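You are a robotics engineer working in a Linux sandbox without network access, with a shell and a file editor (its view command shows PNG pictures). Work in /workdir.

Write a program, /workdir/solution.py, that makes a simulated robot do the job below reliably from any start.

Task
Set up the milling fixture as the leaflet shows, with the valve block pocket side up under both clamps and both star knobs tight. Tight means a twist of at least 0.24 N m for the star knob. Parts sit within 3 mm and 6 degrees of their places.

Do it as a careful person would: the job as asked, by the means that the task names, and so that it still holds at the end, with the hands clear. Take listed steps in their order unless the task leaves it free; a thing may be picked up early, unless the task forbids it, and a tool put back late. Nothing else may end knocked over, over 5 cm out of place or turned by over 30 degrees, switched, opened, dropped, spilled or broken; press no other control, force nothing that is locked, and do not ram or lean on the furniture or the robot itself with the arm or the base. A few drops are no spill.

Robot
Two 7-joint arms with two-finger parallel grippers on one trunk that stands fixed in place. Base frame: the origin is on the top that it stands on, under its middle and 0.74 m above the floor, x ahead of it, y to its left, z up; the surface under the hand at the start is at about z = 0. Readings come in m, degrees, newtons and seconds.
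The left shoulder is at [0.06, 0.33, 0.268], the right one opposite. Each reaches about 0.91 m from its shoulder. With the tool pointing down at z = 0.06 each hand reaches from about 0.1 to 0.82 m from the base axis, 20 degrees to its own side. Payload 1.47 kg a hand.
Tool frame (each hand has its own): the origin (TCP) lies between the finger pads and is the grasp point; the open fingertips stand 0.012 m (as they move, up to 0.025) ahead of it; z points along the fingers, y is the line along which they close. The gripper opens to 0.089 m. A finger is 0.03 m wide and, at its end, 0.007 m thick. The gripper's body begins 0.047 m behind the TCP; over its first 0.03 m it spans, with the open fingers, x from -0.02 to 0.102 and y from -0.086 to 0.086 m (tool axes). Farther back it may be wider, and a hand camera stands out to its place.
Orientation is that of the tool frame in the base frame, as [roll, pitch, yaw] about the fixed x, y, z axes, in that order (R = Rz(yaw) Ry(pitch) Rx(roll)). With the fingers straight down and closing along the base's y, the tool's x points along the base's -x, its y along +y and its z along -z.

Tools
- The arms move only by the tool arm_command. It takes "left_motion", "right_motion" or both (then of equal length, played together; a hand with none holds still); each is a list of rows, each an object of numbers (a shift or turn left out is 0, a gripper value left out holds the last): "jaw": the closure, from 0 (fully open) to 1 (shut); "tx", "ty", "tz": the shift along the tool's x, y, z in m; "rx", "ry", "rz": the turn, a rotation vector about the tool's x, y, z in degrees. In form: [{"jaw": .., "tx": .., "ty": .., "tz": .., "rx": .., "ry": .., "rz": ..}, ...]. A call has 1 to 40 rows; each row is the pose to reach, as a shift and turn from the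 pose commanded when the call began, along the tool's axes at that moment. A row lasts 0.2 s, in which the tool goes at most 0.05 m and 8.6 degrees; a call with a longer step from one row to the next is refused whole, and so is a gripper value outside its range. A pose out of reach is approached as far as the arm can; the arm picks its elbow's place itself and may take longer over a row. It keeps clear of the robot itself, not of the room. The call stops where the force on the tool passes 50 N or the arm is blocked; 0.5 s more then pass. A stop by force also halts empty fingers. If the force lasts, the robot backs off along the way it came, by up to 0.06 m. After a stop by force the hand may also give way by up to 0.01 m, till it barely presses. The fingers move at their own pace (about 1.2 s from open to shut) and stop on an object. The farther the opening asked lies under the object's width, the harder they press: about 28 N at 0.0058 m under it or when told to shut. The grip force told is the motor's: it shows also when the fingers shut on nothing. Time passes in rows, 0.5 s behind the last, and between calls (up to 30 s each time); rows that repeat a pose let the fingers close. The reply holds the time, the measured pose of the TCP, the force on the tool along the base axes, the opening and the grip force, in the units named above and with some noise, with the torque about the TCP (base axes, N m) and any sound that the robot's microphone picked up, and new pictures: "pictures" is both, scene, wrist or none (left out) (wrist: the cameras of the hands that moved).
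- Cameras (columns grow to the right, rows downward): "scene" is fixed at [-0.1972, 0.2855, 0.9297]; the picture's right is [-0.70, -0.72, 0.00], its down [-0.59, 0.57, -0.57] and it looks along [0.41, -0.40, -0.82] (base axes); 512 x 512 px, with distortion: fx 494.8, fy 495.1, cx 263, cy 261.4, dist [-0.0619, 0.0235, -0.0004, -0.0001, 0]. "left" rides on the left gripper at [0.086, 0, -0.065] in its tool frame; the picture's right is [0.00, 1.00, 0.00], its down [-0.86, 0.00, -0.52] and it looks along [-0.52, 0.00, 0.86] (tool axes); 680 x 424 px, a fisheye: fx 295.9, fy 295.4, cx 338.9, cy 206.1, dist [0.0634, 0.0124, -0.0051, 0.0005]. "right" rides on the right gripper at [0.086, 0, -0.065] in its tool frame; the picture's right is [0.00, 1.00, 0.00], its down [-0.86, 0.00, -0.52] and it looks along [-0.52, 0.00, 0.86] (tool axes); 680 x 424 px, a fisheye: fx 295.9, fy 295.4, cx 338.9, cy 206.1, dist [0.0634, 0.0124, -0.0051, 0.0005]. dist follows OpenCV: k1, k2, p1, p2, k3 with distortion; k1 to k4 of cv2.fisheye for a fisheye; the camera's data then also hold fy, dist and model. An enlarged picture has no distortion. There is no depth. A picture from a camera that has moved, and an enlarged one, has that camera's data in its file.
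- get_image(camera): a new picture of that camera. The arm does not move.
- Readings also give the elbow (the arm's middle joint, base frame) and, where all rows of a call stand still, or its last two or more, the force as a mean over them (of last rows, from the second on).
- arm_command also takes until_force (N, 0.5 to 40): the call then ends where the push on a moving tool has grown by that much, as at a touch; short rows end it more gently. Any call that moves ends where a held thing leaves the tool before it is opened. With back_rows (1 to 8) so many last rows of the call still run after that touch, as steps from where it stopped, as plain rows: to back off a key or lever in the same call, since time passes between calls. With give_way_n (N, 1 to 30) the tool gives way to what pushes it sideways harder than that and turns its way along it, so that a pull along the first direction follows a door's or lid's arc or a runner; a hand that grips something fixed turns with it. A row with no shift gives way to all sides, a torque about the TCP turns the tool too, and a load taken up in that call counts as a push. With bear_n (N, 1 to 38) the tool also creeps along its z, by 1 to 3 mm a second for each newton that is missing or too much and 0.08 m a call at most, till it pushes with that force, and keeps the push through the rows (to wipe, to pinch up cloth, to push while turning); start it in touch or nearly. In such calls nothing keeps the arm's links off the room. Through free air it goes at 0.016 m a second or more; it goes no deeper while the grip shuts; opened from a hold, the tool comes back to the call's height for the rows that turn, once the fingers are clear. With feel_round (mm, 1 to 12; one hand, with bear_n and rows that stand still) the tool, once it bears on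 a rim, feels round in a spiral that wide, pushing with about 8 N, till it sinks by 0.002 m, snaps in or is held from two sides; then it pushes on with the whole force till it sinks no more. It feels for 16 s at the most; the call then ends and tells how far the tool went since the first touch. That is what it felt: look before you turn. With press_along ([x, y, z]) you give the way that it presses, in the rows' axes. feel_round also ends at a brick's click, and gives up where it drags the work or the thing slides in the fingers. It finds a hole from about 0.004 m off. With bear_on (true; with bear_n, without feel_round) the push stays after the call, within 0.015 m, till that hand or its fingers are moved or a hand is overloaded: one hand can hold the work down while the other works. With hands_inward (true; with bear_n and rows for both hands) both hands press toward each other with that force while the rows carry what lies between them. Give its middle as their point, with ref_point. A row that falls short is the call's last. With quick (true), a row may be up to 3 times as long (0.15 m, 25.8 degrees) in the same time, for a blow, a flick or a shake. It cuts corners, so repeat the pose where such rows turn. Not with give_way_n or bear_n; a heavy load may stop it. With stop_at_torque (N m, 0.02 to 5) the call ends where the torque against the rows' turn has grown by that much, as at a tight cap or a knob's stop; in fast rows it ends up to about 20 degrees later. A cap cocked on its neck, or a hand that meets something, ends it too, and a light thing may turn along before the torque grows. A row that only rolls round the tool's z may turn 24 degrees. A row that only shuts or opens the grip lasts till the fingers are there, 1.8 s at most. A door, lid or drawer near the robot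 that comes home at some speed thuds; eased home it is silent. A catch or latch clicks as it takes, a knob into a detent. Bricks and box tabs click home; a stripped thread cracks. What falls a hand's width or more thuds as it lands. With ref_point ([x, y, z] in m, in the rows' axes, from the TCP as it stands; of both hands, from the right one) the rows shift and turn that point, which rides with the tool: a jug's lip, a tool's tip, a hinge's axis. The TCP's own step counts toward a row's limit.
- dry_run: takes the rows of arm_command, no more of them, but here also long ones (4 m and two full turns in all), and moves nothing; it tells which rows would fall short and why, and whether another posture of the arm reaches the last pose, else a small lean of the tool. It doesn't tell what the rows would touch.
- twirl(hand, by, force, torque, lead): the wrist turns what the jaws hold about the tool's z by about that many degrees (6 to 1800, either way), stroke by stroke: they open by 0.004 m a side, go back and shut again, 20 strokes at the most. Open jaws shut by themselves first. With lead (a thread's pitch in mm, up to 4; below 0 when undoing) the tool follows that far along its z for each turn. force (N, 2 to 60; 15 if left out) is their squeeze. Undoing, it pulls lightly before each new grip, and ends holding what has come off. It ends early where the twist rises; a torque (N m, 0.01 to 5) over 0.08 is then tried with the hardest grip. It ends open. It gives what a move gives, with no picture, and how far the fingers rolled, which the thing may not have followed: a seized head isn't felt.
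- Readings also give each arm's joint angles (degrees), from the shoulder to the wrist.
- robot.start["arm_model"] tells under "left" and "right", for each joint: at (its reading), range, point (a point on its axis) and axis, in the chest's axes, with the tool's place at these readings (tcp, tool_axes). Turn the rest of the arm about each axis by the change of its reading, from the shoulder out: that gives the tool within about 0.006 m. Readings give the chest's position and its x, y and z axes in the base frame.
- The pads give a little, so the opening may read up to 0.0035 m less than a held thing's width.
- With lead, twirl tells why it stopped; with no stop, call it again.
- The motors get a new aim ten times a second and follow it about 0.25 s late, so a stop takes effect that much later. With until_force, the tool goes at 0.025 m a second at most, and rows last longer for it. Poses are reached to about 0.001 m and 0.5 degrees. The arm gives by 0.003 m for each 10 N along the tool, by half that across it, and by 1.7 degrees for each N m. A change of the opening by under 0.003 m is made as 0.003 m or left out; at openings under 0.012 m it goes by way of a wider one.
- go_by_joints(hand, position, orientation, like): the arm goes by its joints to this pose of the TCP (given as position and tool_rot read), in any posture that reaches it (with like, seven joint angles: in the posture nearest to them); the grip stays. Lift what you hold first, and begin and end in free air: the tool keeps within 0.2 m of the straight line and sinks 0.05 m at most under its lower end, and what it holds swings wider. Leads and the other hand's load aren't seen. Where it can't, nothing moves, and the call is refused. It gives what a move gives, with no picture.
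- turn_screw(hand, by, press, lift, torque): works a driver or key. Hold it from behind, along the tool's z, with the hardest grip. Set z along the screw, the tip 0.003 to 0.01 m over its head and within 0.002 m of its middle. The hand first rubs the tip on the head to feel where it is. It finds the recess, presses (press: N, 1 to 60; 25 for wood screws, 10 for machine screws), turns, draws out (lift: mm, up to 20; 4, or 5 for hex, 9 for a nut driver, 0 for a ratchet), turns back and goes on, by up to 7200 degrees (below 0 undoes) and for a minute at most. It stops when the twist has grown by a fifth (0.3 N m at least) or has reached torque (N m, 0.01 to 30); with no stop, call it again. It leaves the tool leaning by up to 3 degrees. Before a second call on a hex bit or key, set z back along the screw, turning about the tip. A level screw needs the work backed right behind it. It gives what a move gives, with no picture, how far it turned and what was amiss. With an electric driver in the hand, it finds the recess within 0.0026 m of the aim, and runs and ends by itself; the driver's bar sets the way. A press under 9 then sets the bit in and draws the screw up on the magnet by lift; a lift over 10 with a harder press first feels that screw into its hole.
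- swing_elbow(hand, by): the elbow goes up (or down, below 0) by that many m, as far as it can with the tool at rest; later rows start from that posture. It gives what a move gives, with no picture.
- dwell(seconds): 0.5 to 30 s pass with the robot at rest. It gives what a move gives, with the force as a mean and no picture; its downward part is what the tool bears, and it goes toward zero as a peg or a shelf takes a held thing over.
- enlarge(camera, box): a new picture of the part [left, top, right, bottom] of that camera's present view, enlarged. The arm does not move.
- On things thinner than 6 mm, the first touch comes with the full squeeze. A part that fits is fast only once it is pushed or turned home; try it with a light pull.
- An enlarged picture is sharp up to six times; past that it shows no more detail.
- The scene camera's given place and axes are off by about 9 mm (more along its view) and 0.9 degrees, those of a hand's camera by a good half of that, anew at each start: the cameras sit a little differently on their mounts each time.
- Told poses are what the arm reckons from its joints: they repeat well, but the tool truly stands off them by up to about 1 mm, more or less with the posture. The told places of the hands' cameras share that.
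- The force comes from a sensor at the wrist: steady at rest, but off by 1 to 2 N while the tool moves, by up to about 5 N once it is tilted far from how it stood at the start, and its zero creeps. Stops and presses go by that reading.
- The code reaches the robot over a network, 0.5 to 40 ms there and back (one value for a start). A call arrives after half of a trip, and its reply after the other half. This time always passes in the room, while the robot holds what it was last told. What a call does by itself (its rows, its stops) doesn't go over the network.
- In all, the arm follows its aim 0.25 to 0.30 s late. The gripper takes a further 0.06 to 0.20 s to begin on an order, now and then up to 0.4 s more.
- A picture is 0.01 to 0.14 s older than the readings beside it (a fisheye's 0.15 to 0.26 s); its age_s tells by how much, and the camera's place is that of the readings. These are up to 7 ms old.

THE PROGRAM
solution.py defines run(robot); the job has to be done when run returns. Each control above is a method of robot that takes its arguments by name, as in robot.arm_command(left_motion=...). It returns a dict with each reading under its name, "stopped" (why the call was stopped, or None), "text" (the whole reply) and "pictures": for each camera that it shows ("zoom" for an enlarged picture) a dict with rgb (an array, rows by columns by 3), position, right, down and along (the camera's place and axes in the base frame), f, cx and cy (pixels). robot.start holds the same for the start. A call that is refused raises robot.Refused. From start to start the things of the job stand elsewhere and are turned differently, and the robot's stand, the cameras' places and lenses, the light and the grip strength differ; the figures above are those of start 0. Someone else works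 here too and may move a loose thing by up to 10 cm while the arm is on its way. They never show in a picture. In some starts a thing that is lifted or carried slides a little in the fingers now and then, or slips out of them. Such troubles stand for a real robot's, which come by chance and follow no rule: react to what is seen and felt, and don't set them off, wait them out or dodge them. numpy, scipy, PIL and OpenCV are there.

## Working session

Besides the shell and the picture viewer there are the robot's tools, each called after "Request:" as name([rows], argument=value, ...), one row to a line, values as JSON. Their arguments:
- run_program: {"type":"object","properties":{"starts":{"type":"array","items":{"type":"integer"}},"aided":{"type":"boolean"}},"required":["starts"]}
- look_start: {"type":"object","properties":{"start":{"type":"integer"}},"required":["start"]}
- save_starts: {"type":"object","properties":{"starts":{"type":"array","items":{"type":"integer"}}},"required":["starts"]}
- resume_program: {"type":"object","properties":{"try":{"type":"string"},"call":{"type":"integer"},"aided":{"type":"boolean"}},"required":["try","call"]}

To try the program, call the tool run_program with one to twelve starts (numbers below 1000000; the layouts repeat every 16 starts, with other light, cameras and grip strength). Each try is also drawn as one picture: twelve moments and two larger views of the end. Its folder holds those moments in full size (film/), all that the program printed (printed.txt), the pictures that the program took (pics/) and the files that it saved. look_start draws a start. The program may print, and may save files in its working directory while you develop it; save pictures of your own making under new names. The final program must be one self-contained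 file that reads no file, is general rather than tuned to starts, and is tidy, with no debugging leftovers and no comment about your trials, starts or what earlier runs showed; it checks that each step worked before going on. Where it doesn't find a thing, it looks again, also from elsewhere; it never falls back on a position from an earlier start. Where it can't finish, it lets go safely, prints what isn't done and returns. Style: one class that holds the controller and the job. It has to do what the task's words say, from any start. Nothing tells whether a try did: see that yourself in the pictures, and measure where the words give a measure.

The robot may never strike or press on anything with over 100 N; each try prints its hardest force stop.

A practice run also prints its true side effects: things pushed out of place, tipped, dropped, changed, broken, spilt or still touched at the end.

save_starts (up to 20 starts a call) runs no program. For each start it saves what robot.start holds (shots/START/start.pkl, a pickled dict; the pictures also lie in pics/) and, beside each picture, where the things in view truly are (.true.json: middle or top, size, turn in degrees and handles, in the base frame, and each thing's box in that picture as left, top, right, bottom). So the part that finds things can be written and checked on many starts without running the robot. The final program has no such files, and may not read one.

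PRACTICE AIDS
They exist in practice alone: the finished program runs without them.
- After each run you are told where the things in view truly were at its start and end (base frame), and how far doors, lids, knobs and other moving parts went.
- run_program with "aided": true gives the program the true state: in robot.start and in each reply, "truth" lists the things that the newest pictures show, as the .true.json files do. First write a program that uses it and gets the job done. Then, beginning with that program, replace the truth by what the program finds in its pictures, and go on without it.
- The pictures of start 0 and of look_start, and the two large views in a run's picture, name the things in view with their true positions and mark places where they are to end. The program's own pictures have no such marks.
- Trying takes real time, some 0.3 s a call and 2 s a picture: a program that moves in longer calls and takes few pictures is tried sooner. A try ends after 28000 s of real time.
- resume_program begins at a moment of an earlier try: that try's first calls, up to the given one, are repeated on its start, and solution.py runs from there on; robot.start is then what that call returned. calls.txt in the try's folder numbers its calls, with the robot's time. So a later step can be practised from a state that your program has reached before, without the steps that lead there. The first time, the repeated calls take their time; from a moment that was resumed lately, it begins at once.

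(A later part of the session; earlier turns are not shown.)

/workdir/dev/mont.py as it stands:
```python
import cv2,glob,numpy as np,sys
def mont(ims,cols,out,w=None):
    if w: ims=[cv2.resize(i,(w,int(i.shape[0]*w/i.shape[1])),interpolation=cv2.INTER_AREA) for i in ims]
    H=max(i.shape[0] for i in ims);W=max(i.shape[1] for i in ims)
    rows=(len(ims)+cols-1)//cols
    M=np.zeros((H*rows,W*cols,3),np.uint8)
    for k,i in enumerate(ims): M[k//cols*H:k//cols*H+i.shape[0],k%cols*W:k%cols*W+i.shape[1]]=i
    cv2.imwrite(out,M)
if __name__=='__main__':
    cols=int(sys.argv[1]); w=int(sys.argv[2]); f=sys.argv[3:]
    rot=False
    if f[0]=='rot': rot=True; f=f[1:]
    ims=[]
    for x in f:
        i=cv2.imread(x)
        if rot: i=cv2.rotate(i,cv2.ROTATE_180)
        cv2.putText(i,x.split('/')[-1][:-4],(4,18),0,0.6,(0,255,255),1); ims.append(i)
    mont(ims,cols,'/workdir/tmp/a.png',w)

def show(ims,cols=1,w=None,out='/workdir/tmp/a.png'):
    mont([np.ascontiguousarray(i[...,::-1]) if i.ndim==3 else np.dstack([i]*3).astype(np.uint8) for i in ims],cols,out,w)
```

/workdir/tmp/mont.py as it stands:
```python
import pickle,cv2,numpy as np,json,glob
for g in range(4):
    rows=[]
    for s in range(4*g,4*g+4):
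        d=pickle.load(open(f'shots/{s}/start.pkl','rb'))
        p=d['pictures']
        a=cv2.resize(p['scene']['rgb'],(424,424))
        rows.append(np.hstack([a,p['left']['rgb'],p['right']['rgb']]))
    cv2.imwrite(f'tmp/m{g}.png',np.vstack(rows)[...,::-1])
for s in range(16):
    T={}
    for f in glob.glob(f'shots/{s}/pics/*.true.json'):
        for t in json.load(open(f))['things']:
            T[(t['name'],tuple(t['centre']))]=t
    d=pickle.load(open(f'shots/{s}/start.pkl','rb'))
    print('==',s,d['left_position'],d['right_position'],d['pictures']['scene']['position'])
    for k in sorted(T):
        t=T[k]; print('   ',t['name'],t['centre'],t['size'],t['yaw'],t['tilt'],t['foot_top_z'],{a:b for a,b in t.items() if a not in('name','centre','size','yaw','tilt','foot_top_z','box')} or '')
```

```bash
cd /workdir && sed -n 922,935p runs/028_start13/log.txt | cut -c1-200; grep -n -E "DROP|TRUTH" runs/028_start4/log.txt | tail -22 | cut -c1-200; grep -n -A8 "DROP clamp" runs/028_start4/log.txt | cut -c1-160 | tail -20; cat src/42_parts.py
```

```text
  DROP washer <[ 282.  -234.2  138.2] yaw 19.9 lean 0.4>
  SLIPPED 1488 [ 0.2819 -0.2342  0.1134]
      [view 154 ] 377 MB
  seating [ 0.0366 -0.198   6.0361] {score=0.2153 share=0.9734 length=159.6}
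      [snap 62 ]
      [view 155 ] 377 MB
  seating [0.1884 0.1341 1.0754] {score=0.1268 share=0.9495 length=158.7}
      [snap 63 ]
   TRUTH thick washer [280. -66.  81.] tilt 180 yaw -169
   TRUTH thick washer [ 282. -235.   91.] tilt 41 yaw -75
tile [ 0.28   -0.2498  0.    ] 1 {'washer'}
      [view 156 ] 377 MB
  blob [ 0.2917 -0.2523  0.025 ] 56 True False None
  blob [ 0.2938 -0.2271  0.025 ] 19 True False None
266:   TRUTH thick locating pin [  61. -531.    6.] tilt 90 yaw -82
486:   TRUTH heel post [  66. -624.   28.] tilt 0 yaw 121
487:   TRUTH heel post [ 175. -324.   28.] tilt 0 yaw 95
562:  DROP clamp <[ 278.8 -154.6  139.5] yaw 90.0 lean -10.2>
570:   TRUTH strap clamp [242. -86.  24.] tilt 152 yaw 71
571:   TRUTH strap clamp [249. 151.   6.] tilt 0 yaw -85
643:  DROP clamp <[ 279.1 -341.3  137.3] yaw 89.7 lean 0.1>
651:   TRUTH strap clamp [ 280. -160.   72.] tilt 180 yaw 90
652:   TRUTH strap clamp [ 282. -341.   91.] tilt 25 yaw -84
696:   TRUTH strap clamp [ 280. -160.   72.] tilt 180 yaw 90
697:   TRUTH strap clamp [ 282. -341.   91.] tilt 25 yaw -84
727:   TRUTH strap clamp [ 280. -160.   72.] tilt 180 yaw 90
728:   TRUTH strap clamp [ 282. -341.   91.] tilt 25 yaw -84
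805:   TRUTH strap clamp [ 280. -160.   72.] tilt 180 yaw 90
806:   TRUTH strap clamp [ 283. -340.   91.] tilt 19 yaw -59
1081:   TRUTH strap clamp [ 280. -160.   72.] tilt 180 yaw 90
1082:   TRUTH strap clamp [ 283. -340.   91.] tilt 19 yaw -59
1131:   TRUTH strap clamp [ 280. -160.   72.] tilt 180 yaw 90
1132:   TRUTH strap clamp [ 283. -340.   91.] tilt 19 yaw -59
1379:   TRUTH strap clamp [ 280. -160.   72.] tilt 180 yaw 90
1380:   TRUTH strap clamp [ 283. -340.   91.] tilt 19 yaw -59
562:  DROP clamp <[ 278.8 -154.6  139.5] yaw 90.0 lean -10.2>
563-  SLIPPED 873 [ 0.2787 -0.1601  0.116 ]
564-      [view 101 ] 395 MB
565-  seating [-0.1295 -0.0934 22.5392] {score=0.06429 share=0.8383 length=234}
566-      [snap 38 ]
567-      [view 102 ] 395 MB
568-  seating [-0.105   0.0882 24.0715] {score=0.09457 share=1 length=307.6}
569-      [snap 39 ]
570-   TRUTH strap clamp [242. -86.  24.] tilt 152 yaw 71
--
643:  DROP clamp <[ 279.1 -341.3  137.3] yaw 89.7 lean 0.1>
644-  SLIPPED 1009 [ 0.2794 -0.3403  0.1166]
645-      [view 111 ] 395 MB
646-  seating [ 0.0513 -0.2831 28.7197] {score=0.2668 share=0.9607 length=296.8}
647-      [snap 45 ]
648-      [view 112 ] 395 MB
649-  seating [ 0.1255 -0.1105 16.494 ] {score=0.2635 share=0.9758 length=303.9}
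650-      [snap 46 ]
651-   TRUTH strap clamp [ 280. -160.   72.] tilt 180 yaw 90
    # ---------------------------------------------------------------------------------- loose parts

    def bench_mask(self, view):
        """Where a picture shows the bench, the plate or the holder."""
        if "bench" not in view.cache:
            mask = self.blank(view)
            for thing in self.body + [self.leaflet]:
                self.paint(view, mask, thing.pose, thing.shape.corners)
            x, y, _ = self.on_level(view, np.dstack(np.indices(mask.shape)[::-1]), 0.02).transpose(2, 0, 1)
            mask[(x < 0) | (x > self.wall - 0.03) | (np.abs(y - self.plate.pose[1, 3]) > BENCH_HALF_WIDTH)] = 1
            view.cache["bench"] = (cv2.dilate(mask, np.ones((11, 11), np.uint8)) == 0) & (self.unobstructed(view) > 0)
        return view.cache["bench"]

    def silhouette(self, view, thing, margin=0.0, clouds=None):
        """The pixels that a thing covers, grown or shrunk by a margin in m."""
        mask = self.paint(view, self.blank(view), thing.pose, thing.shape.corners if clouds is None else clouds)
        margin *= self.scale(view, middle(thing))
        if margin < 0:
            return cv2.distanceTransform(mask, cv2.DIST_L2, 3) > -margin
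        return cv2.distanceTransform(1 - mask, cv2.DIST_L2, 3) <= margin

    def foreground(self, view):
        """The pixels whose colour marks a part: red, yellow, or greyer than the bench or the holder."""
        if "foreground" in view.cache:
            return view.cache["foreground"]
        colours = cv2.GaussianBlur(self.colours(view), (0, 0), 2)
        seen = self.bench_mask(view)
        bare = seen & ~self.silhouette(view, self.plate, 3 * MM) & ~self.silhouette(view, self.holder, 3 * MM)
        if bare.mean() > 0.1:
            self.bench_colours[view.hand] = np.median(colours[bare], 0)
        usual = self.bench_colours.get(view.hand, np.median(colours, (0, 1)))
        plain = (bare & (norm((colours - usual)[..., 1:]) < 0.15))[..., None]
        local = cv2.resize(np.dstack([(colours - usual) * plain, plain]).astype(np.float32), (64, 64), interpolation=cv2.INTER_AREA)
        local = cv2.resize(cv2.GaussianBlur(local, (0, 0), 5), plain.shape[1::-1])
        light, warm, green = (colours - usual - local[..., :3] / (local[..., 3:] + 0.01)).transpose(2, 0, 1)
        grey = bare & (warm < -0.065)
        top = seen & self.silhouette(view, self.holder, -3 * MM, self.holder.shape.corners[:1])
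        if top.any():
            grey |= top & (warm > np.median(warm[top]) + 0.3) & (light > np.median(light[top]) - 0.1)
        marks = [apply(pose(mark[:3]), ring(mark[3] + 3 * MM, 0)) for mark in PLATE_MARKS]
        top = seen & self.silhouette(view, self.plate, -4 * MM, [self.plate.shape.corners[0] * (1, 1, 0) + UP * PLATE_TOP * MM])
        top &= ~self.silhouette(view, self.plate, 2.5 * MM, self.plate.shape.corners[1:] + marks)
        grey |= top & (cv2.dilate(self.edge_map(view, 0).strength, np.ones((5, 5), np.uint8)) > 3)
        red, yellow = seen & (warm > 0.25) & (green < -0.35), seen & (green > 0.17)
        view.cache["foreground"] = Record(red=red, yellow=yellow, grey=grey & ~red & ~yellow, light=light)
        return view.cache["foreground"]

    def placings(self, view, part, pixel):
        """Groups of poses in which a part seen at a pixel may rest: on the bench, the plate or the holder."""
        heights = [0.0]
        for thing, top in ((self.plate, PLATE_TOP * MM), (self.holder, HOLDER_TOP * MM)):
            place = apply(inverse(thing.pose), self.on_level(view, pixel, top + 0.01))
            outside = np.max(np.abs(place[:2]) - thing.shape.hull[:, :2].max(0))
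            heights = heights * int(outside > -0.03) + [top] * int(outside < 0.01)
        for tilt in RESTS[part.kind]:
            period = 180 if part.kind in REVERSIBLE and tilt else 360 if tilt % 180 else PERIODS.get(part.kind, 1)
            for height in heights:
                level = apply(resting(part.kind, (0, 0, height), 0, tilt), part.shape.hull)[:, 2].max()
                place = np.r_[self.on_level(view, pixel, level)[:2], height]
                yield [resting(part.kind, place, yaw, tilt) for yaw in range(0, period, 12)]

    def pinpoint(self, views, thing, frame, others, span=5 * MM):
        """A part's pose on its support, from a rough one."""
        pivot = pose(apply(frame, thing.shape.middle))
        turns = np.arange(-9, 10, 3) if thing.kind in PERIODS or abs(frame[2, 2]) < 0.9 else (0,)
        frames = [pivot @ pose(yaw=turn) @ inverse(pivot) @ frame for turn in turns]
        step = max(span / 12, 1.3 / self.scale(views[0], pivot[:3, 3]))
        found = self.sweep(views[0], thing, frames, np.eye(3)[:2], span, others, step)
        spread = (2, 2, 1, 1.5, 1.5, 3) if thing.leaning else (2, 2, 0.2, 0, 0, 3 * (len(turns) > 1))
        return self.refine(views, thing, found[0][1], spread, others, 1.5 * MM) if found else frame

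    def stands(self, part, others):
        """Whether a part has something under its middle, and reaches into nothing."""
        lowest = apply(part.pose, part.shape.hull)[:, 2].min()
        return abs(lowest - self.support(middle(part))) < 3 * MM and max(overlap(part, other) for other in others) < 3.5 * MM

    def phantom(self, part):
        """Whether a hand has already reached in vain for such a part at that place."""
        return any(kind == part.kind and norm(place - middle(part)) < 0.008 for kind, place in self.phantoms)

    def identify(self, view, blob, others, second=None):
        """The part that best accounts for a blob, if need be with a second view of it; None if none does."""
        guesses = []
        for kind in blob.kinds:
            part = self.thing(kind, None)
            for frames in self.placings(view, part, blob.pixel):
                span = max(0.014, 0.8 * part.shape.reach)
                found = self.sweep(view, part, frames, np.eye(3)[:2], span, others, pixel=blob.pixel)
                guesses += [(score, self.thing(kind, frame)) for score, frame in found[:2 if len(frames) > 9 else 1]]
            for x, y in {"washer": HOLDER_PEGS, "thin pin": HOLDER_HOLES}.get(kind, ()):
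                height = PEG_TOP if kind == "washer" else HOLDER_FLOOR
                guesses.append((1.0, self.thing(kind, self.holder.pose @ pose(np.array([x, y, height]) * MM))))
        guesses = [(score, part) for score, part in guesses
                   if score > 0.2 and self.silhouette(view, part, 5 * MM)[blob.pixel[::-1]] and not self.phantom(part)]
        parts = []
        for score, part in sorted(guesses, key=lambda guess: -guess[0])[:12]:
            part.stowed = score == 1.0
            part.pose = self.pinpoint([view], part, part.pose, others)
            if (part.stowed or self.stands(part, others)) and self.weigh(part, view, blob, others, second):
                parts.append(part)
        return max(parts, key=lambda part: part.merit, default=None)

    def weigh(self, part, view, blob, others, second):
        """Gives a guessed part its merit; false if too little of it is in view."""
        part.match = self.match(view, part, part.pose, others)
        if part.match.share < 0.35:
            return False
        cover = self.silhouette(view, part, 1.5 * MM)[blob.mask].mean()
        part.merit = part.match.score + 0.4 * cover + 0.04 * np.log(part.match.length + 1) + 0.05 * part.stowed - 0.08 * part.leaning
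        if second:
            backing = self.match(second, part, self.pinpoint([second], part, part.pose, others, 3 * MM), others)
            part.merit += 0.7 * min(1, 2 * backing.share) * (backing.score - 0.5)
        log('      guess', part.kind, part.pose[2, :3].round(2), middle(part), part.match, cover, part.merit)  #dbg
        return True

    def leanings(self, view, kind, pixel):
        """Poses of every slant for a part seen at a pixel: low down, and on the fixture if that is near."""
        near = distance(self.plate.shape.solids, apply(inverse(self.plate.pose), self.on_level(view, pixel, 0.04))) < 0.03
        period = PERIODS.get(kind, 1)
        for tilt in range(0, 91 if kind in REVERSIBLE else 181, 18):
            for spin in np.linspace(0, period, int(period * np.sin(np.radians(tilt)) / 91 + 1) * (4 if period == 360 and tilt % 180 else 1), endpoint=False):
                for yaw in range(0, 360 if tilt % 180 else period, 12):
                    for level in (0.005, 0.045)[:1 + near]:
                        frame = resting(kind, (0, 0, level), yaw, tilt, spin)
                        centre = apply(frame, SHAPES[kind].middle)
                        yield shifted(frame, self.on_level(view, pixel, centre[2]) - centre)

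    def identify_leaning(self, view, blob, others, second, kind):
        """A part of a given kind, lying or leaning in any way, that accounts for a blob in two views; or None."""
        part, guesses, parts = self.thing(kind, None), [], []
        span = max(0.014, 0.9 * part.shape.reach)
        found = self.sweep(view, part, list(self.leanings(view, kind, blob.pixel)), np.eye(3)[:2], span, (), span / 11, blob.pixel)
        for score, frame in found[:60]:
            ray = unit(apply(frame, part.shape.middle) - self.camera(view)[:3, 3])
            aside = 0.1 * unit(np.cross(ray, frame[:3, 3] - self.camera(second)[:3, 3]))
            guesses += [(score + backing, frame) for backing, frame in self.sweep(second, part, [frame], (ray, aside), 0.03, (), span / 14)]
        for _, frame in sorted(guesses, key=lambda guess: -guess[0])[:12]:
            for reach in (0.12 * span, 2 * MM):
                frame = self.refine([view, second], part, frame, (5, 5, 8, 10, 10, 6), others, reach)
            guess = self.thing(kind, frame)
            guess.leaning = True
            depth = max(-apply(frame, part.shape.hull)[:, 2].min(), *(overlap(guess, other) for other in others))
            if abs(depth) < 5 * MM and not self.phantom(guess) and self.weigh(guess, view, blob, others, second):
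                parts.append(guess)
        return max(parts, key=lambda part: part.merit, default=None)

    def recognise(self, view, blob, second):
        """The part that a blob surely is, or None.  A lost part, which may lie in any way, takes a second view."""
        others = [self.plate, self.holder] + self.parts
        if second is None:
            part = blob.whole and not self.hunting and self.identify(view, blob, others)
            plain = part and (part.stowed or part.kind in ("knob", "button", "clamp", "block"))
            return part if plain and part.match.score > 0.75 else None
        found = list(filter(None, [self.identify(view, blob, others, second)]))
        if self.hunting and not any(part.merit > 1.5 for part in found):
            found += filter(None, [self.identify_leaning(view, blob, others, second, kind) for kind in sorted(self.missing())
                                   if COLOURS.get(kind, "grey") == blob.colour])
        found = [part for part in found if part.match.score > 0.45 and part.merit > (1.0 if part.leaning else 0.85)]
        return max(found, key=lambda part: part.merit, default=None)

    def accounted(self, view, part):
        """The pixels whose marks a known part accounts for; of a broad part in its seat, only those along its edges."""
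        if not (part.seated and part.kind in ("block", "clamp")):
            return self.silhouette(view, part, 4 * MM)
        edges = apply(part.pose, self.outline(view, part, part.pose, limit=2000).points)
        mask, radius = self.blank(view), int(4 * MM * self.scale(view, middle(part)))
        for pixel in np.clip(self.project(view, edges), -2e4, 2e4):
            cv2.circle(mask, tuple(map(int, pixel)), radius, 1, -1)
        return mask > 0

    def blobs(self, view):
        """The marked patches of a view that no known part accounts for, one by one, with the kinds they may be."""
        marked = self.foreground(view)
        rest = marked.red | marked.yellow | marked.grey
        inner = cv2.distanceTransform(np.pad(self.unobstructed(view), 1).astype(np.uint8), cv2.DIST_L2, 3)[1:-1, 1:-1]
        scale = self.scale(view, self.on_level(view, np.array(rest.shape[::-1]) / 2, 0.02)) * MM
        explained = []
        for _ in range(16):
            for part in self.parts:
                if not any(part is other for other in explained) and not (self.held and part is self.held.part):
                    rest &= ~self.accounted(view, part)
                    explained.append(part)
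            _, peak, _, pixel = cv2.minMaxLoc(cv2.GaussianBlur(rest.astype(np.float32), (0, 0), 3 * scale) * rest)
            if peak < 0.25:
                return
            colour = next(name for name in ("red", "yellow", "grey") if vars(marked)[name][pixel[::-1]])
            labels = cv2.connectedComponents((rest & vars(marked)[colour]).astype(np.uint8))[1]
            mask = labels == labels[pixel[::-1]]
            depth = cv2.distanceTransform(mask.astype(np.uint8), cv2.DIST_L2, 3)
            core = np.argwhere(depth > 0.8 * depth.max())[:, ::-1]
            pixel = tuple(map(int, core[norm(core - core.mean(0)).argmin()]))
            area, dark = mask.sum() / scale ** 2, np.median(marked.light[mask]) < -0.15
            sized = {"clamp": area > 400 and dark, "block": area > 900, "knob": True, "button": True}
            kinds = [kind for kind in RESTS if COLOURS.get(kind, "grey") == colour and sized.get(kind, area < 2500)]
            count = len(self.parts)
            yield Record(view=view, pixel=pixel, mask=mask, colour=colour, kinds=kinds, area=area,
                         whole=inner[mask].min() > 3, place=self.on_level(view, pixel, 0.025))
            if len(self.parts) == count or not self.silhouette(view, self.parts[-1], 4 * MM)[pixel[::-1]]:
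                rest &= ~mask
```

```bash
cd /workdir && cat src/35_edges.py
```

```text
    # ---------------------------------------------------------------------------------- edge fitting

    @staticmethod
    def colours(view):
        """The picture as log brightness and two log colour ratios."""
        if "colours" not in view.cache:
            red, green, blue = cv2.split(np.log(view.lens["rgb"].astype(np.float32) + 16))
            view.cache["colours"] = cv2.merge([(red + green + blue) / 3, red - blue, 2 * green - red - blue])
        return view.cache["colours"]

    def edge_map(self, view, level):
        """Edge strength, and edge direction as a doubled-angle vector, at a pyramid level."""
        if level not in view.cache:
            image = self.colours(view) * np.float32([1, 0.7, 0.4])
            for _ in range(level):
                image = cv2.pyrDown(image)
            image = cv2.GaussianBlur(image, (0, 0), 1.1 if level == 0 else 0.7)
            gx, gy = (cv2.Sobel(image, cv2.CV_32F, k, 1 - k, scale=1 / 8) for k in (1, 0))
            xx, xy, yy = (gx * gx).sum(2), (gx * gy).sum(2), (gy * gy).sum(2)
            floor = max(2.5 * np.sqrt(np.percentile((xx + yy)[::3, ::3], 40)), 0.008 * 1.4 ** level)
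            soft = cv2.morphologyEx(xx + yy, cv2.MORPH_OPEN, cv2.getStructuringElement(cv2.MORPH_ELLIPSE, (9, 9)))
            floor = floor ** 2 + 3 * np.minimum(soft, 4 * floor ** 2)
            view.cache[level] = Record(strength=np.sqrt((xx + yy) / floor),
                                       direction=cv2.merge([xx - yy, 2 * xy]) / (xx + yy + floor)[..., None],
                                       tensor=cv2.merge([xx, xy, yy]) / floor[..., None])
        return view.cache[level]

    @staticmethod
    def sample(image, pixels):
        """Bilinear values of an image at pixels (n x m x 2); zero outside it."""
        pixels = np.clip(pixels, -9, 9999).astype(np.float32)
        return np.concatenate([cv2.remap(image, pixels[k:k + 30000], None, cv2.INTER_LINEAR)
                               for k in range(0, len(pixels), 30000)])

    def paint(self, view, mask, frame, clouds, value=1):
        """Fills the outlines of convex point clouds, given in a frame, into a mask of the picture."""
        to_camera = inverse(self.camera(view)) @ frame
        for cloud in clouds:
            points = apply(to_camera, cloud)
            points = points[points[:, 2] > 0.004]
            if len(points) > 2:
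                outline = cv2.convexHull(np.clip(self.pixels(view.lens, points), -2e4, 2e4).astype(np.int32))
                cv2.fillConvexPoly(mask, outline, value)
        return mask

    def blank(self, view):
        return np.zeros(view.lens["rgb"].shape[:2], np.uint8)

    def unobstructed(self, view):
        """Where the picture shows the room rather than the hand or what it holds."""
        if "open" not in view.cache:
            mask = self.paint(view, self.blank(view), view.tool, [box_points(b, 10) for b in finger_boxes(view.gap) + [HAND_BOXES[0]]])
            if view.held:
                self.paint(view, mask, view.tool @ view.held.in_hand, view.held.part.shape.corners)
            for hand, angles in view.joints.items():
                joints = self.chain(hand, angles[None])[1][0]
                self.paint(view, mask, np.eye(4), [(joints[pair, None] + LINK_BALL).reshape(-1, 3)
                                                   for pair in ([1, 2], [2, 3], [3, 4])])
            rows, columns = np.indices(mask.shape)
            rim = norm(self.pixels(view.lens, np.array([np.tan(LENS_FIELD), 0, 1])) - (view.lens["cx"], view.lens["cy"]))
            mask[np.hypot(columns - view.lens["cx"], rows - view.lens["cy"]) > rim] = 1
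            spread = view.lens["f"] * (0.02 if view.hand in self.calibrated else 0.07)
            view.cache["open"] = (cv2.distanceTransform(1 - mask, cv2.DIST_L2, 3) > spread).astype(np.float32)
        return view.cache["open"]

    def outline(self, view, thing, frame, others=(), limit=400):
        """The edge points of a thing that a view should show, in the thing's frame, with their weights."""
        model = thing.shape
        eye = apply(inverse(frame), self.camera(view)[:3, 3])
        sight = unit(eye - model.points)
        one, other = (model.one * sight).sum(1), (model.other * sight).sum(1)
        rim = (one > 0) != (other > 0)
        chosen = np.flatnonzero(rim | (model.sharp & (one > 0.1) & (other > 0.1)))
        weights = (model.length * np.where(rim, 1, 0.5) * norm(np.cross(model.tangents, sight)))[chosen]
        if len(chosen) > limit:
            marks = np.cumsum(weights)
            chosen = chosen[np.searchsorted(marks, (np.arange(limit) + 0.5) * marks[-1] / limit)]
            weights = np.full(limit, marks[-1] / limit)
        rays = model.points[chosen, None] + sight[chosen, None] * RAY_STEPS[:, None]
        seen = distance(model.solids, rays).min(1) > -0.8 * MM
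        chosen, weights, rays = chosen[seen], weights[seen], rays[seen]
        across = unit(np.cross(model.tangents[chosen], unit(eye - model.middle)))
        weights = weights / (0.4 + 2 * (across @ across.T) ** 16 @ weights / (weights.sum() + 1e-9))
        seen = np.ones(len(chosen), bool)
        for blocker in others:
            if blocker is not thing and norm(middle(blocker) - frame[:3, 3]) < blocker.shape.reach + 2 * model.reach + 0.05:
                seen &= distance(blocker.shape.solids, apply(inverse(blocker.pose) @ frame, rays)).min(1) > -0.5 * MM
        return Record(points=model.points[chosen[seen]], tangents=model.tangents[chosen[seen]], weights=weights[seen],
                      whole=weights.sum())

    def drawn(self, view, outline, frames):
        """Pixels of an outline at several poses, with the edge normals there."""
        frames = inverse(self.camera(view)) @ np.asarray(frames)
        turn = frames[:, :3, :3].transpose(0, 2, 1)
        points = outline.points @ turn + frames[:, None, :3, 3]
        pixels = self.pixels(view.lens, points)
        along = unit(self.pixels(view.lens, points + 0.3 * MM * outline.tangents @ turn) - pixels)
        return pixels, along[..., ::-1] * (1, -1)

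    def agreement(self, view, pixels, normals, level):
        """How well the picture's edges lie along model edges, point by point, from -1 to 1."""
        found = self.sample(self.edge_map(view, level).direction, pixels / 2 ** level)
        x, y = normals[..., 0], normals[..., 1]
        return found[..., 0] * (x * x - y * y) + found[..., 1] * 2 * x * y

    def openness(self, view, thing, pixels):
        if view.held and thing is view.held.part:
            return self.sample(np.ones_like(self.unobstructed(view)), pixels)
        return self.sample(self.unobstructed(view), pixels)

    def scale(self, view, point):
        """Pixels per metre at a point."""
        return view.lens["f"] / norm(self.camera(view)[:3, 3] - point)

    def match(self, view, thing, frame, others=()):
        """The mean edge agreement of a thing at a pose, the share of it in view, and its length in view (mm)."""
        outline = self.outline(view, thing, frame, others)
        if len(outline.points) < 5:
            return Record(score=0.0, share=0.0, length=0.0)
        pixels, normals = self.drawn(view, outline, [frame])
        weights = outline.weights * self.openness(view, thing, pixels)[0]
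        level = int(self.scale(view, frame[:3, 3]) > 5000)
        shifts = np.array([-1, 0, 1])[:, None, None] * 2 ** level
        score = self.agreement(view, pixels + shifts * normals, normals, level).max(0)
        return Record(score=score @ weights / (weights.sum() + 1e-9), share=weights.sum() / outline.whole,
                      length=weights.sum())

    def covers(self, view, thing, frame, pixel, shifts=np.zeros((1, 3))):
        """For each of some level shifts, whether a thing at a pose then lies on the ray through a pixel."""
        heights = apply(frame, thing.shape.hull)[:, 2]
        ray = np.linspace(*(self.on_level(view, pixel, height) for height in (heights.min(), heights.max())), 12)
        return distance(thing.shape.solids, apply(inverse(frame), ray - shifts[:, None])).min(1) < 2.5 * MM

    def sweep(self, view, thing, frames, axes, span, others=(), step=None, pixel=None):
        """Slides each pose along two axes (base frame) over a span; gives the best place and score of each.

        With a pixel, only those places count at which the thing covers it.
        """
        scale = self.scale(view, frames[0][:3, 3])
        step = step or max(span / 14, 1.2 / scale)
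        level = int(np.clip(np.log2(step * scale / 1.1), 0, 4))
        ticks = np.arange(-int(span / step), int(span / step) + 1) * step
        grid = np.stack(np.meshgrid(ticks, ticks), -1).reshape(-1, 2)
        found = []
        for frame in frames:
            outline = self.outline(view, thing, frame, others, 110)
            if len(outline.points) < 5:
                continue
            pixels, normals = self.drawn(view, outline, [frame] + [shifted(frame, axis * MM) for axis in axes])
            spots = pixels[0] + np.tensordot(grid / MM, pixels[1:] - pixels[0], 1)
            weights = outline.weights * self.openness(view, thing, spots)
            scores = (self.agreement(view, spots, normals[0], level) * weights).sum(1)
            scores /= np.maximum(weights.sum(1), max(0.7 * outline.weights.sum(), 0.4 * outline.whole))
            best = np.argsort(-scores)
            if pixel:
                best = best[:120][self.covers(view, thing, frame, pixel, grid[best[:120]] @ np.asarray(axes))]
            found += [(scores[k], shifted(frame, grid[k] @ np.asarray(axes))) for k in best[:1]]
        return sorted(found, key=lambda entry: -entry[0])

    def edge_hits(self, view, thing, frame, others, reach):
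        """For the visible edge points of a thing, the nearest clear edge of the picture within `reach` pixels."""
        outline = self.outline(view, thing, frame, others, 1500 if thing.kind == "plate" else 400)
        if len(outline.points) == 0:
            return Record(points=np.zeros((0, 3)), normals=np.zeros((0, 2)), pixels=np.zeros((0, 2)), weights=np.zeros(0))
        pixels, normals = (values[0] for values in self.drawn(view, outline, [frame]))
        level = int(np.clip(np.log2(reach / 3), 0, 3))
        ticks = np.linspace(-reach, reach, 25)
        tensor = self.sample(self.edge_map(view, level).tensor, (pixels[:, None] + ticks[:, None] * normals[:, None]) / 2 ** level)
        x, y = normals[:, :1], normals[:, 1:]
        across = np.sqrt(np.maximum(tensor[..., 0] * x * x + 2 * tensor[..., 1] * x * y + tensor[..., 2] * y * y, 0))
        clean = across ** 2 / (tensor[..., 0] + tensor[..., 2] + 1)
        peak = (across[:, 1:-1] >= across[:, :-2]) & (across[:, 1:-1] > across[:, 2:])
        merit = peak * (clean ** 2 * across ** 0.3 * np.exp(-(ticks / reach) ** 2))[:, 1:-1]
        row, best = np.arange(len(pixels)), merit.argmax(1) + 1
        before, at, after = (across[row, best + k] for k in (-1, 0, 1))
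        offset = ticks[best] + (ticks[1] - ticks[0]) * np.clip(0.5 * (before - after) / (before - 2 * at + after - 1e-9), -1, 1)
        weights = outline.weights / outline.weights.mean() * peak[row, best - 1] * clean[row, best] ** 2
        return Record(points=outline.points, normals=normals, pixels=pixels + offset[:, None] * normals,
                      weights=weights * self.openness(view, thing, pixels[None])[0])

    def settle(self, views, thing, poses, spread, others=(), reach=2 * MM):
        """Fits parameters, held near zero by their spreads, so that a thing's edges meet those of the pictures.

        `poses(values)` gives the thing's pose as each of the views should show it.
        """
        spread = np.array(spread, float)
        values = np.zeros(len(spread))
        for stage in (1, 0.6, 0.35, 0.2, 0.0, 0.0):
            frames = poses(values)
            reaches = [max(stage * reach * self.scale(view, frame[:3, 3]), 2.0) for view, frame in zip(views, frames)]
            hits = [self.edge_hits(view, thing, frame, others, r) for view, frame, r in zip(views, frames, reaches)]
            weights = np.concatenate([hit.weights for hit in hits])

            def misses(trial):
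                return np.concatenate([((self.project(view, apply(frame, hit.points)) - hit.pixels) * hit.normals).sum(1) / (0.3 * r)
                                       for view, frame, hit, r in zip(views, poses(trial), hits, reaches)])

            miss = misses(values)
            slope = np.stack([(misses(values + 0.01 * step) - miss) / 0.01 for step in np.diag(spread)], 1)
            change = np.zeros(len(spread))
            for _ in range(6):
                trust = EDGE_TRUST * weights / (1 + (miss + slope @ change) ** 2) ** 2
                change = -np.linalg.solve(slope.T * trust @ slope + np.eye(len(spread)), slope.T * trust @ miss + values / spread)
            values = values + change * spread
        return values

    def refine(self, views, thing, frame, spread, others=(), reach=2 * MM):
        """The pose that fits best; the spreads are for shifts along and turns about the base axes."""
        spread = np.maximum(np.array(spread, float), 1e-4) * np.r_[[MM] * 3, [np.radians(1)] * 3]
        pivot = pose(apply(frame, thing.shape.middle))

        def moved(values):
            return pivot @ twist(values) @ inverse(pivot) @ frame

        return moved(self.settle(views, thing, lambda values: [moved(values)] * len(views), spread, others, reach))
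```

```bash
cd /workdir && cat src/50_plan.py; python3 dev/mont.py 4 400 runs/028_start13/s06[23]_seat.jpg runs/028_start4/s04[56]_seat.jpg
```

```text
    # ------------------------------------------------------------------------------- grasp planning

    @staticmethod
    def alike(kind, frame):
        """The poses in which a part looks the same, turned about its axis; a round one that lies gets its y level."""
        axis = frame[:3, 2]
        if kind in PERIODS or abs(axis[2]) > 0.95:
            return [frame @ pose(yaw=yaw) for yaw in range(0, 360, PERIODS.get(kind, 10))]
        level = pose(frame[:3, 3], heading(axis), np.degrees(np.arccos(axis[2])))
        return [level, level @ pose(yaw=180)]

    def styles(self, part, grip, lean, source, target, floors, thorough):
        """Ways for the pads to sit on a part at one lean: in-hand poses with their costs.

        `floors` are the heights that the fingers have to stay above at the source and at the target.
        A thorough list has many ways, else there is only the cheapest for each height and side.
        """
        tip = fingertip(grip.width)
        centre = apply(inverse(grip.frame), part.shape.middle)
        turn = tool_pose((0, 0, 0), 0, lean)
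        side, depth = (values.ravel() * MM for values in np.meshgrid(np.arange(-40, 41, 2.0), np.arange(-20, 36, 0.7)))

        def on_pad(points):
            points = (points - grip.touch.mean(0)) @ turn[:3, :3]
            u, w = points[:, 0] + side[:, None], depth[:, None] - points[:, 2]
            return u, w, np.minimum(PAD_HALF_WIDTH - np.abs(u), np.minimum(w, PAD_LENGTH - w))

        outline = apply(inverse(grip.frame), part.shape.points[::3])
        blocked = (on_pad(outline[np.abs(outline[:, 1]) > grip.width / 2 + 0.6 * MM])[2] > -1.5 * MM).any(1)
        u, w, inside = on_pad(grip.touch)
        weights = ((inside / MM - 0.5) / 2.5).clip(0, 1)
        total = weights.sum(1) + 1e-9
        mean_u, mean_w = (weights * u).sum(1) / total, (weights * w).sum(1) / total
        length = np.sqrt(12 * (weights * ((u - mean_u[:, None]) ** 2 + (w - mean_w[:, None]) ** 2)).sum(1) / total)
        places = grip.touch.mean(0) - np.c_[side, 0 * side, tip - depth] @ turn[:3, :3].T
        arms = places + np.c_[mean_u, 0 * side, tip - mean_w] @ turn[:3, :3].T - centre
        costs = (grip.cost + 6 * MM / (length + 1e-6) + 3 / np.sqrt(total) + 0.4 * (mean_u / PAD_HALF_WIDTH) ** 2
                 + 0.1 * np.abs(side) / PAD_HALF_WIDTH)
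        lows = []
        corners = box_points(np.array([(-PAD_HALF_WIDTH, PAD_HALF_WIDTH), np.array([-1, 1]) * (grip.width / 2 + 0.01),
                                       (tip - PAD_LENGTH, tip)]) / MM)
        for frame, floor in zip((source, target), floors):
            frame = frame @ grip.frame
            lows.append(apply(frame, places[:, None] + corners @ turn[:3, :3].T)[..., 2].min(1) - floor)
            costs += 0.2 * (norm((arms @ frame[:3, :3].T)[:, :2]) / 0.012) ** 2 + 0.8 * (lows[-1] < FINGER_HEIGHTS[1])
        costs[(total < 1.8) | blocked | (np.minimum(*lows) < FINGER_HEIGHTS[0])] = np.inf
        chosen = set(5 * np.flatnonzero(costs[::5] < 6)) if thorough else set()
        for lane in (side == 0, (side < -5 * MM) & (side > -13 * MM), (side > 5 * MM) & (side < 13 * MM), side < -13 * MM, side > 13 * MM):
            for first in FINGER_HEIGHTS:
                for second in FINGER_HEIGHTS:
                    allowed = np.where(lane & (lows[0] >= first) & (lows[1] >= second), costs, np.inf)
                    chosen |= {allowed.argmin()} if allowed.min() < 6 else set()
        return [Record(in_hand=inverse(grip.frame @ shifted(turn, places[k])), cost=costs[k], side=side[k],
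                       contact=np.array([mean_u[k], 0, tip - mean_w[k]])) for k in chosen]

    def support(self, place):
        """The height of the bench, the plate or the holder under a place."""
        return max([0.0] + [top * MM for thing, top in ((self.plate, PLATE_TOP), (self.holder, HOLDER_TOP))
                            if distance(thing.shape.solids[:1], apply(inverse(thing.pose), np.r_[place[:2], 0.01])) < 0])

    def floor(self, part, frame):
        """The height that fingers have to stay above to reach a part at a pose."""
        return max(apply(frame, part.shape.hull)[:, 2].min(), self.support(apply(frame, part.shape.middle)))

    def awkwardness(self, hand, tools):
        """What it costs an arm to take tool poses: its posture, room for its wrist, and failures near them."""
        angles, costs = self.postures(hand, np.r_[tools, [shifted(backed(tool, 0.03), UP * 0.02) for tool in tools]])
        costs = costs.reshape(2, -1).max(0)
        joints = self.chain(hand, angles[:len(tools)])[1]
        links = np.concatenate([np.linspace(joints[:, a], joints[:, b], 5, axis=1) for a, b in ((3, 4), (4, 6))], 1)
        costs[self.room(hand, links, [self.guards[1 + HANDS.index(hand)]]) < 0.055] = np.inf
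        for side, tool in self.failures:
            if side == hand:
                turned = np.degrees(np.arccos(((np.einsum("nij,ij->n", tools[:, :3, :3], tool[:3, :3]) - 1) / 2).clip(-1, 1)))
                costs += 3 * np.exp(-(turned / 35) ** 2) * (norm(tools[:, :3, 3] - tool[:3, 3]) < 0.03)
        return costs

    def best_pose(self, hand, part, tools, costs, width, lift, limit):
        """The cheapest of some tool poses at which the hand has room, also lifted and drawn back; or None."""
        order = [k for k in np.argsort(costs) if costs[k] < limit]
        width += 6 * MM + 5 * MM * (part.kind == "knob")
        best = None
        for batch in (order[:5], order[5:]):
            if not batch or (best and best.cost < costs[batch[0]] + 0.1):
                continue
            near = tools[batch]
            fingers, body = (placed(near, cloud) for cloud in self.hand_points(width))
            fine = self.room(hand, fingers + UP * 0.5 * MM, [part]) > 0
            if not fine.any():
                continue
            batch, near, fingers, body = np.array(batch)[fine], near[fine], fingers[fine], body[fine]
            back = -near[:, None, :3, 2]
            beside = self.room(hand, np.concatenate([fingers + UP * 4 * MM, fingers + UP * lift, fingers + 0.04 * back], 1), [part], table=False)
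            around = self.room(hand, np.concatenate([body, body + UP * lift, body + 0.06 * back], 1), [part])
            totals = costs[batch] + 1.2 * np.exp(-beside / (2 * MM)) + 1.5 * np.exp(-around / (10 * MM))
            totals[(beside < 0) | (around < 4 * MM)] = np.inf
            k = totals.argmin()
            if totals[k] < limit and (best is None or totals[k] < best.cost):
                best = Record(tool=near[k], cost=totals[k], index=batch[k],
                              opening=min(FULL_GAP, width + np.clip(2 * beside[k] - 3 * MM, 0, 6 * MM)))
        return best

    def plan(self, part, goal, limit, thorough=False):
        """The best way to take a part from where it rests to a goal, or None."""
        flips = [np.eye(4)] + [twist([0, 0, 2 * part.shape.middle[2], np.pi, 0, 0])] * (part.kind in REVERSIBLE)
        sources = np.array([frame for flip in flips for frame in self.alike(part.kind, part.pose @ flip)])
        floors = self.floor(part, part.pose), self.floor(part, goal.frames[0])
        lift = PULL_OUT if part.stowed else 0.012
        options = []
        for grip in GRIPS[part.kind][:1 if goal.upright else None]:
            for lean in (0,) if goal.upright else np.arange(-180, 180, 2.5 if thorough else 5):
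                ends = []
                for frames, extra, way in ((sources, np.zeros(len(sources)), lift), (goal.frames, goal.costs, goal.lift)):
                    tools = frames @ grip.frame @ tool_pose(grip.touch.mean(0), 0, lean)
                    leans = np.degrees(np.arctan2(tools[:, 2, 0], -tools[:, 2, 2]))
                    rolls = np.abs(tools[:, 2, 1])
                    kept = (rolls < min(0.72, rolls.min() + 0.2)) & (leans > -41) & (leans < 71)
                    ends.append(Record(frames=frames[kept], tools=tools[kept], leans=leans[kept], lift=way, costs={},
                                       extra=(extra + 4 * rolls ** 2)[kept]))
                if not all(len(end.frames) for end in ends):
                    continue
                least = [np.abs(end.leans).argmin() for end in ends]
                slant = [end.leans[k] for end, k in zip(ends, least)]
                if abs(slant[0] - slant[1]) < 20 and lean % 10 and not thorough:
                    continue
                base = sum(0.45 * (value / 35) ** 2 + 0.005 * abs(value) for value in slant)
                for style in self.styles(part, grip, lean, *(end.frames[k] for end, k in zip(ends, least)), floors, thorough):
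                    if not (goal.upright and style.side):
                        options.append((base + style.cost, grip, style, ends))
        best = None
        for cost, grip, style, ends in sorted(options, key=lambda option: option[0]):
            if cost > limit:
                break
            if distance(part.shape.solids, apply(inverse(style.in_hand), self.hand_points(grip.width)[1])).min() < 2 * MM:
                continue
            for hand in HANDS:
                total, found = cost + 0.25 * (hand in self.parked), []
                for end in ends:
                    if hand not in end.costs:
                        end.costs[hand] = self.awkwardness(hand, end.tools) + end.extra
                if total + sum(end.costs[hand].min() for end in ends) > limit:
                    continue
                for end in ends:
                    choice = self.best_pose(hand, part, end.frames @ inverse(style.in_hand), end.costs[hand], grip.width,
                                            end.lift, limit - total)
                    if choice is None:
                        break
                    found.append(choice)
                    total += choice.cost
                else:
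                    limit = total - 0.05
                    best = Record(hand=hand, cost=total, in_hand=style.in_hand, contact=style.contact, width=grip.width,
                                  tool=found[0].tool, opening=found[0].opening, lift=lift, goal=goal)
                    best.place = found[1]  #dbg
        return best

    def plan_place(self, goal):
        """The best tool pose for setting the held part on one of a goal's poses, with that pose; or None."""
        held = self.held
        tools = goal.frames @ inverse(held.in_hand)
        kept = np.flatnonzero(tools[:, 2, 2] < -0.15)
        if len(kept) == 0:
            return None
        costs = self.awkwardness(held.hand, tools[kept]) + goal.costs[kept] + 1.5 * (1 + tools[kept, 2, 2])
        choice = self.best_pose(held.hand, held.part, tools[kept], costs, held.gap, goal.lift, 12.0)
        if choice:
            choice.target = goal.frames[kept[choice.index]]
        return choice

    def seat_goal(self, seat):
        """The poses in which a part fills a seat."""
        frame, knob = self.plate.pose @ seat.pose, seat.kind == "knob"
        frames = [frame @ pose(yaw=yaw) for yaw in range(0, 360, 10)] if knob else self.alike(seat.kind, frame)
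        return Record(frames=np.array(frames), costs=np.zeros(len(frames)), lift=seat.depth + HOVER, upright=knob, seat=seat)

    def bench_goal(self, part, seat, rest, shunned=(0, 0, 0)):
        """Poses with a rest's tilt and spin on free spots of the bench, handy for a seat and away from a shunned place.

        An upright part that has to be put down once more is turned, so that other grasps become possible.
        """
        tilt, spin = rest
        spots = np.array([(x, self.plate.pose[1, 3] + y, 0.0) for x in np.arange(0.2, 0.53, 0.02) for y in np.arange(-0.5, 0.51, 0.02)])
        footprint = np.concatenate([ring(part.shape.reach * share, 0.012)[::3] for share in (0.2, 0.6, 1)])
        free = self.room("left", spots[:, None] + footprint, [part], table=False)
        place = (self.plate.pose @ seat.pose)[:3, 3]
        costs = 2 * np.exp(-free / 0.015) + 1.5 * norm(spots - middle(part)) + 0.7 * norm(spots - place)
        costs += 9 * ((free < 0.012) | (norm(spots - shunned) < 0.16))
        reach = []
        for hand in HANDS:
            tools = [tool_pose(spot + UP * 0.03, heading(spot - self.bases[hand]), -10) for spot in [place, *spots]]
            ease = self.postures(hand, tools)[1].clip(0, 5)
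            reach.append(ease[0] + ease[1:] + 6 * np.abs(norm(spots - self.bases[hand]) - 0.43).clip(0.08))
        costs += np.min(reach, 0)
        chosen = []
        for k in np.argsort(costs):
            if len(chosen) < 8 and all(norm(spots[k] - spots[other]) > 0.09 for other in chosen):
                chosen.append(k)
        targets = [(resting(part.kind, spots[k], yaw, tilt, spin + half), 0.6 * (costs[k] - costs[chosen[0]]))
                   for k in chosen for yaw in range(0, 360, 20) for half in ((0, 180) if tilt % 180 else (0,))]
        frames, costs = map(np.array, zip(*targets))
        if tilt >= 90:
            costs += self.righting_costs(part, frames)
        elif tilt == 0 and seat.relays and part.pose[2, 2] > 0.99:
            costs += 2 * (frames[:, :3, 0] @ part.pose[:3, 1] < 0.6)
        return Record(frames=frames, costs=costs, lift=0.025, upright=False, seat=None, topples=tilt % 90 > 0)

    def righting_costs(self, part, frames):
        """How hard it would be to turn a part on toward upright from each of some poses."""
        places = frames[:, :3, :3] @ part.shape.middle + frames[:, :3, 3]
        costs = []
        for turn, lean in ((0, -38), (180, 52)):
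            tools = np.array([backed(tool_pose(place + UP * 0.01, heading(frame[:3, 2] - 0.01 * frame[:3, 0]) + turn, lean), 0.02)
                              for place, frame in zip(places, frames)])
            for hand in HANDS:
                room = self.clearance(hand, tools, 0.03, [part], table=False)[1]
                costs.append(self.awkwardness(hand, tools) + 2 * np.exp(-room.clip(-0.02) / 0.01))
        return np.min(costs, 0).clip(0, 6)

    @staticmethod
    def rests_ahead(part):
        """The tilts and spins at which to put a part down next: nearer to upright first, and last about as it is.

        From a tilt that is no multiple of 90 degrees, it topples the rest of the way.
        """
        tilt = np.degrees(np.arccos(part.pose[2, 2].clip(-1, 1)))
        if part.kind in REVERSIBLE:
            tilt = min(tilt, 180 - tilt)
        if tilt < 30:
            return [(0, 0)]
        if tilt > 135:
            return [(122 if part.kind == "button" else 90, 0), (180, 0)]
        if part.kind in ("clamp", "block") and abs(part.pose[2, 1]) > abs(part.pose[2, 0]):
            return [(0, 0), (50, 90) if part.kind == "clamp" else (90, 0), (90, 90)]
        return [(0, 0), (45 if part.kind == "washer" else 90, 0)]

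    def plan_nudge(self, part):
        """A stroke of the shut fingers that pushes a part to where it has more room; or None."""
        centre, skin = middle(part), apply(part.pose, part.shape.skin)
        floor, top, lengths = self.floor(part, part.pose), skin[:, 2].max(), np.arange(1, 16) * 0.01
        fingers, strokes = self.hand_points(0.0)[0], []
        for turn in range(0, 360, 15):
            course = pose(yaw=heading(part.pose[:3, 2] + 0.01 * part.pose[:3, 0]) + turn)
            way, across = course[:3, 0], course[:3, 1]
            rooms = self.room("left", skin + UP * 2 * MM + lengths[:, None, None] * way, [part], table=False)
            gains = np.minimum(rooms, 0.035) - 0.1 * lengths - (np.minimum.accumulate(rooms) < -2 * MM)
            if gains.max() < 0.01:
                continue
            for yaw, lean, side, share in np.array(np.meshgrid(range(0, 360, 90), (0, -30, 30), (0, -4, 4), (0.15, 0.35, 0.6))).reshape(4, -1).T:
                tool = tool_pose(centre + side * MM * across, heading(way) + yaw, lean)
                points = apply(tool, fingers)
                rise = floor + share * min(top - floor, 0.025) - points[:, 2].min()
                ahead = (points[points[:, 2] + rise < top] @ way).max() - (skin @ way).min()
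                cost = 1.5 * share + abs(lean) / 40 + abs(side) / 8 + 0.4 * (yaw % 180 == 0) - 60 * gains.max()
                strokes.append((shifted(tool, UP * rise - way * (ahead + 4 * MM)), way * (lengths[gains.argmax()] + 4 * MM), cost))
        if not strokes:
            return None
        tools, ways, costs = map(np.array, zip(*strokes))
        costs = np.array([self.awkwardness(hand, tools) + costs for hand in HANDS])
        for side, k in zip(*np.unravel_index(np.argsort(costs, axis=None)[:np.isfinite(costs).sum()], costs.shape)):
            path = [shifted(tools[k], UP * 0.04)] + [shifted(tools[k], ways[k] * share) for share in np.linspace(0, 1, 6)]
            beside, around = self.clearance(HANDS[side], path, 0.0, [part])
            if beside.min() > 1 * MM and around.min() > 5 * MM:
                return Record(hand=HANDS[side], tool=tools[k], way=ways[k], goal=None)
        return None

    def plan_next(self, part, seat):
        """The next move of a part: into its seat if a good grasp allows, else to the bench."""
        best = self.plan(part, self.seat_goal(seat), 12.0)
        if best and best.cost < 6 or part.stowed and part.kind == "knob":
            return best
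        total, rests = best.cost if best else np.inf, self.rests_ahead(part)
        for rest in rests:
            goal = self.bench_goal(part, seat, rest)
            ahead = 2.5 + rest[0] / 13 + rest[1] / 30 + 3 * seat.relays * (rest == rests[-1])
            relay = self.plan(part, goal, min(12.0, total - ahead))
            if relay:
                best, total = relay, relay.cost + ahead
        return best or self.plan(part, goal, 16.0, thorough=True)
```

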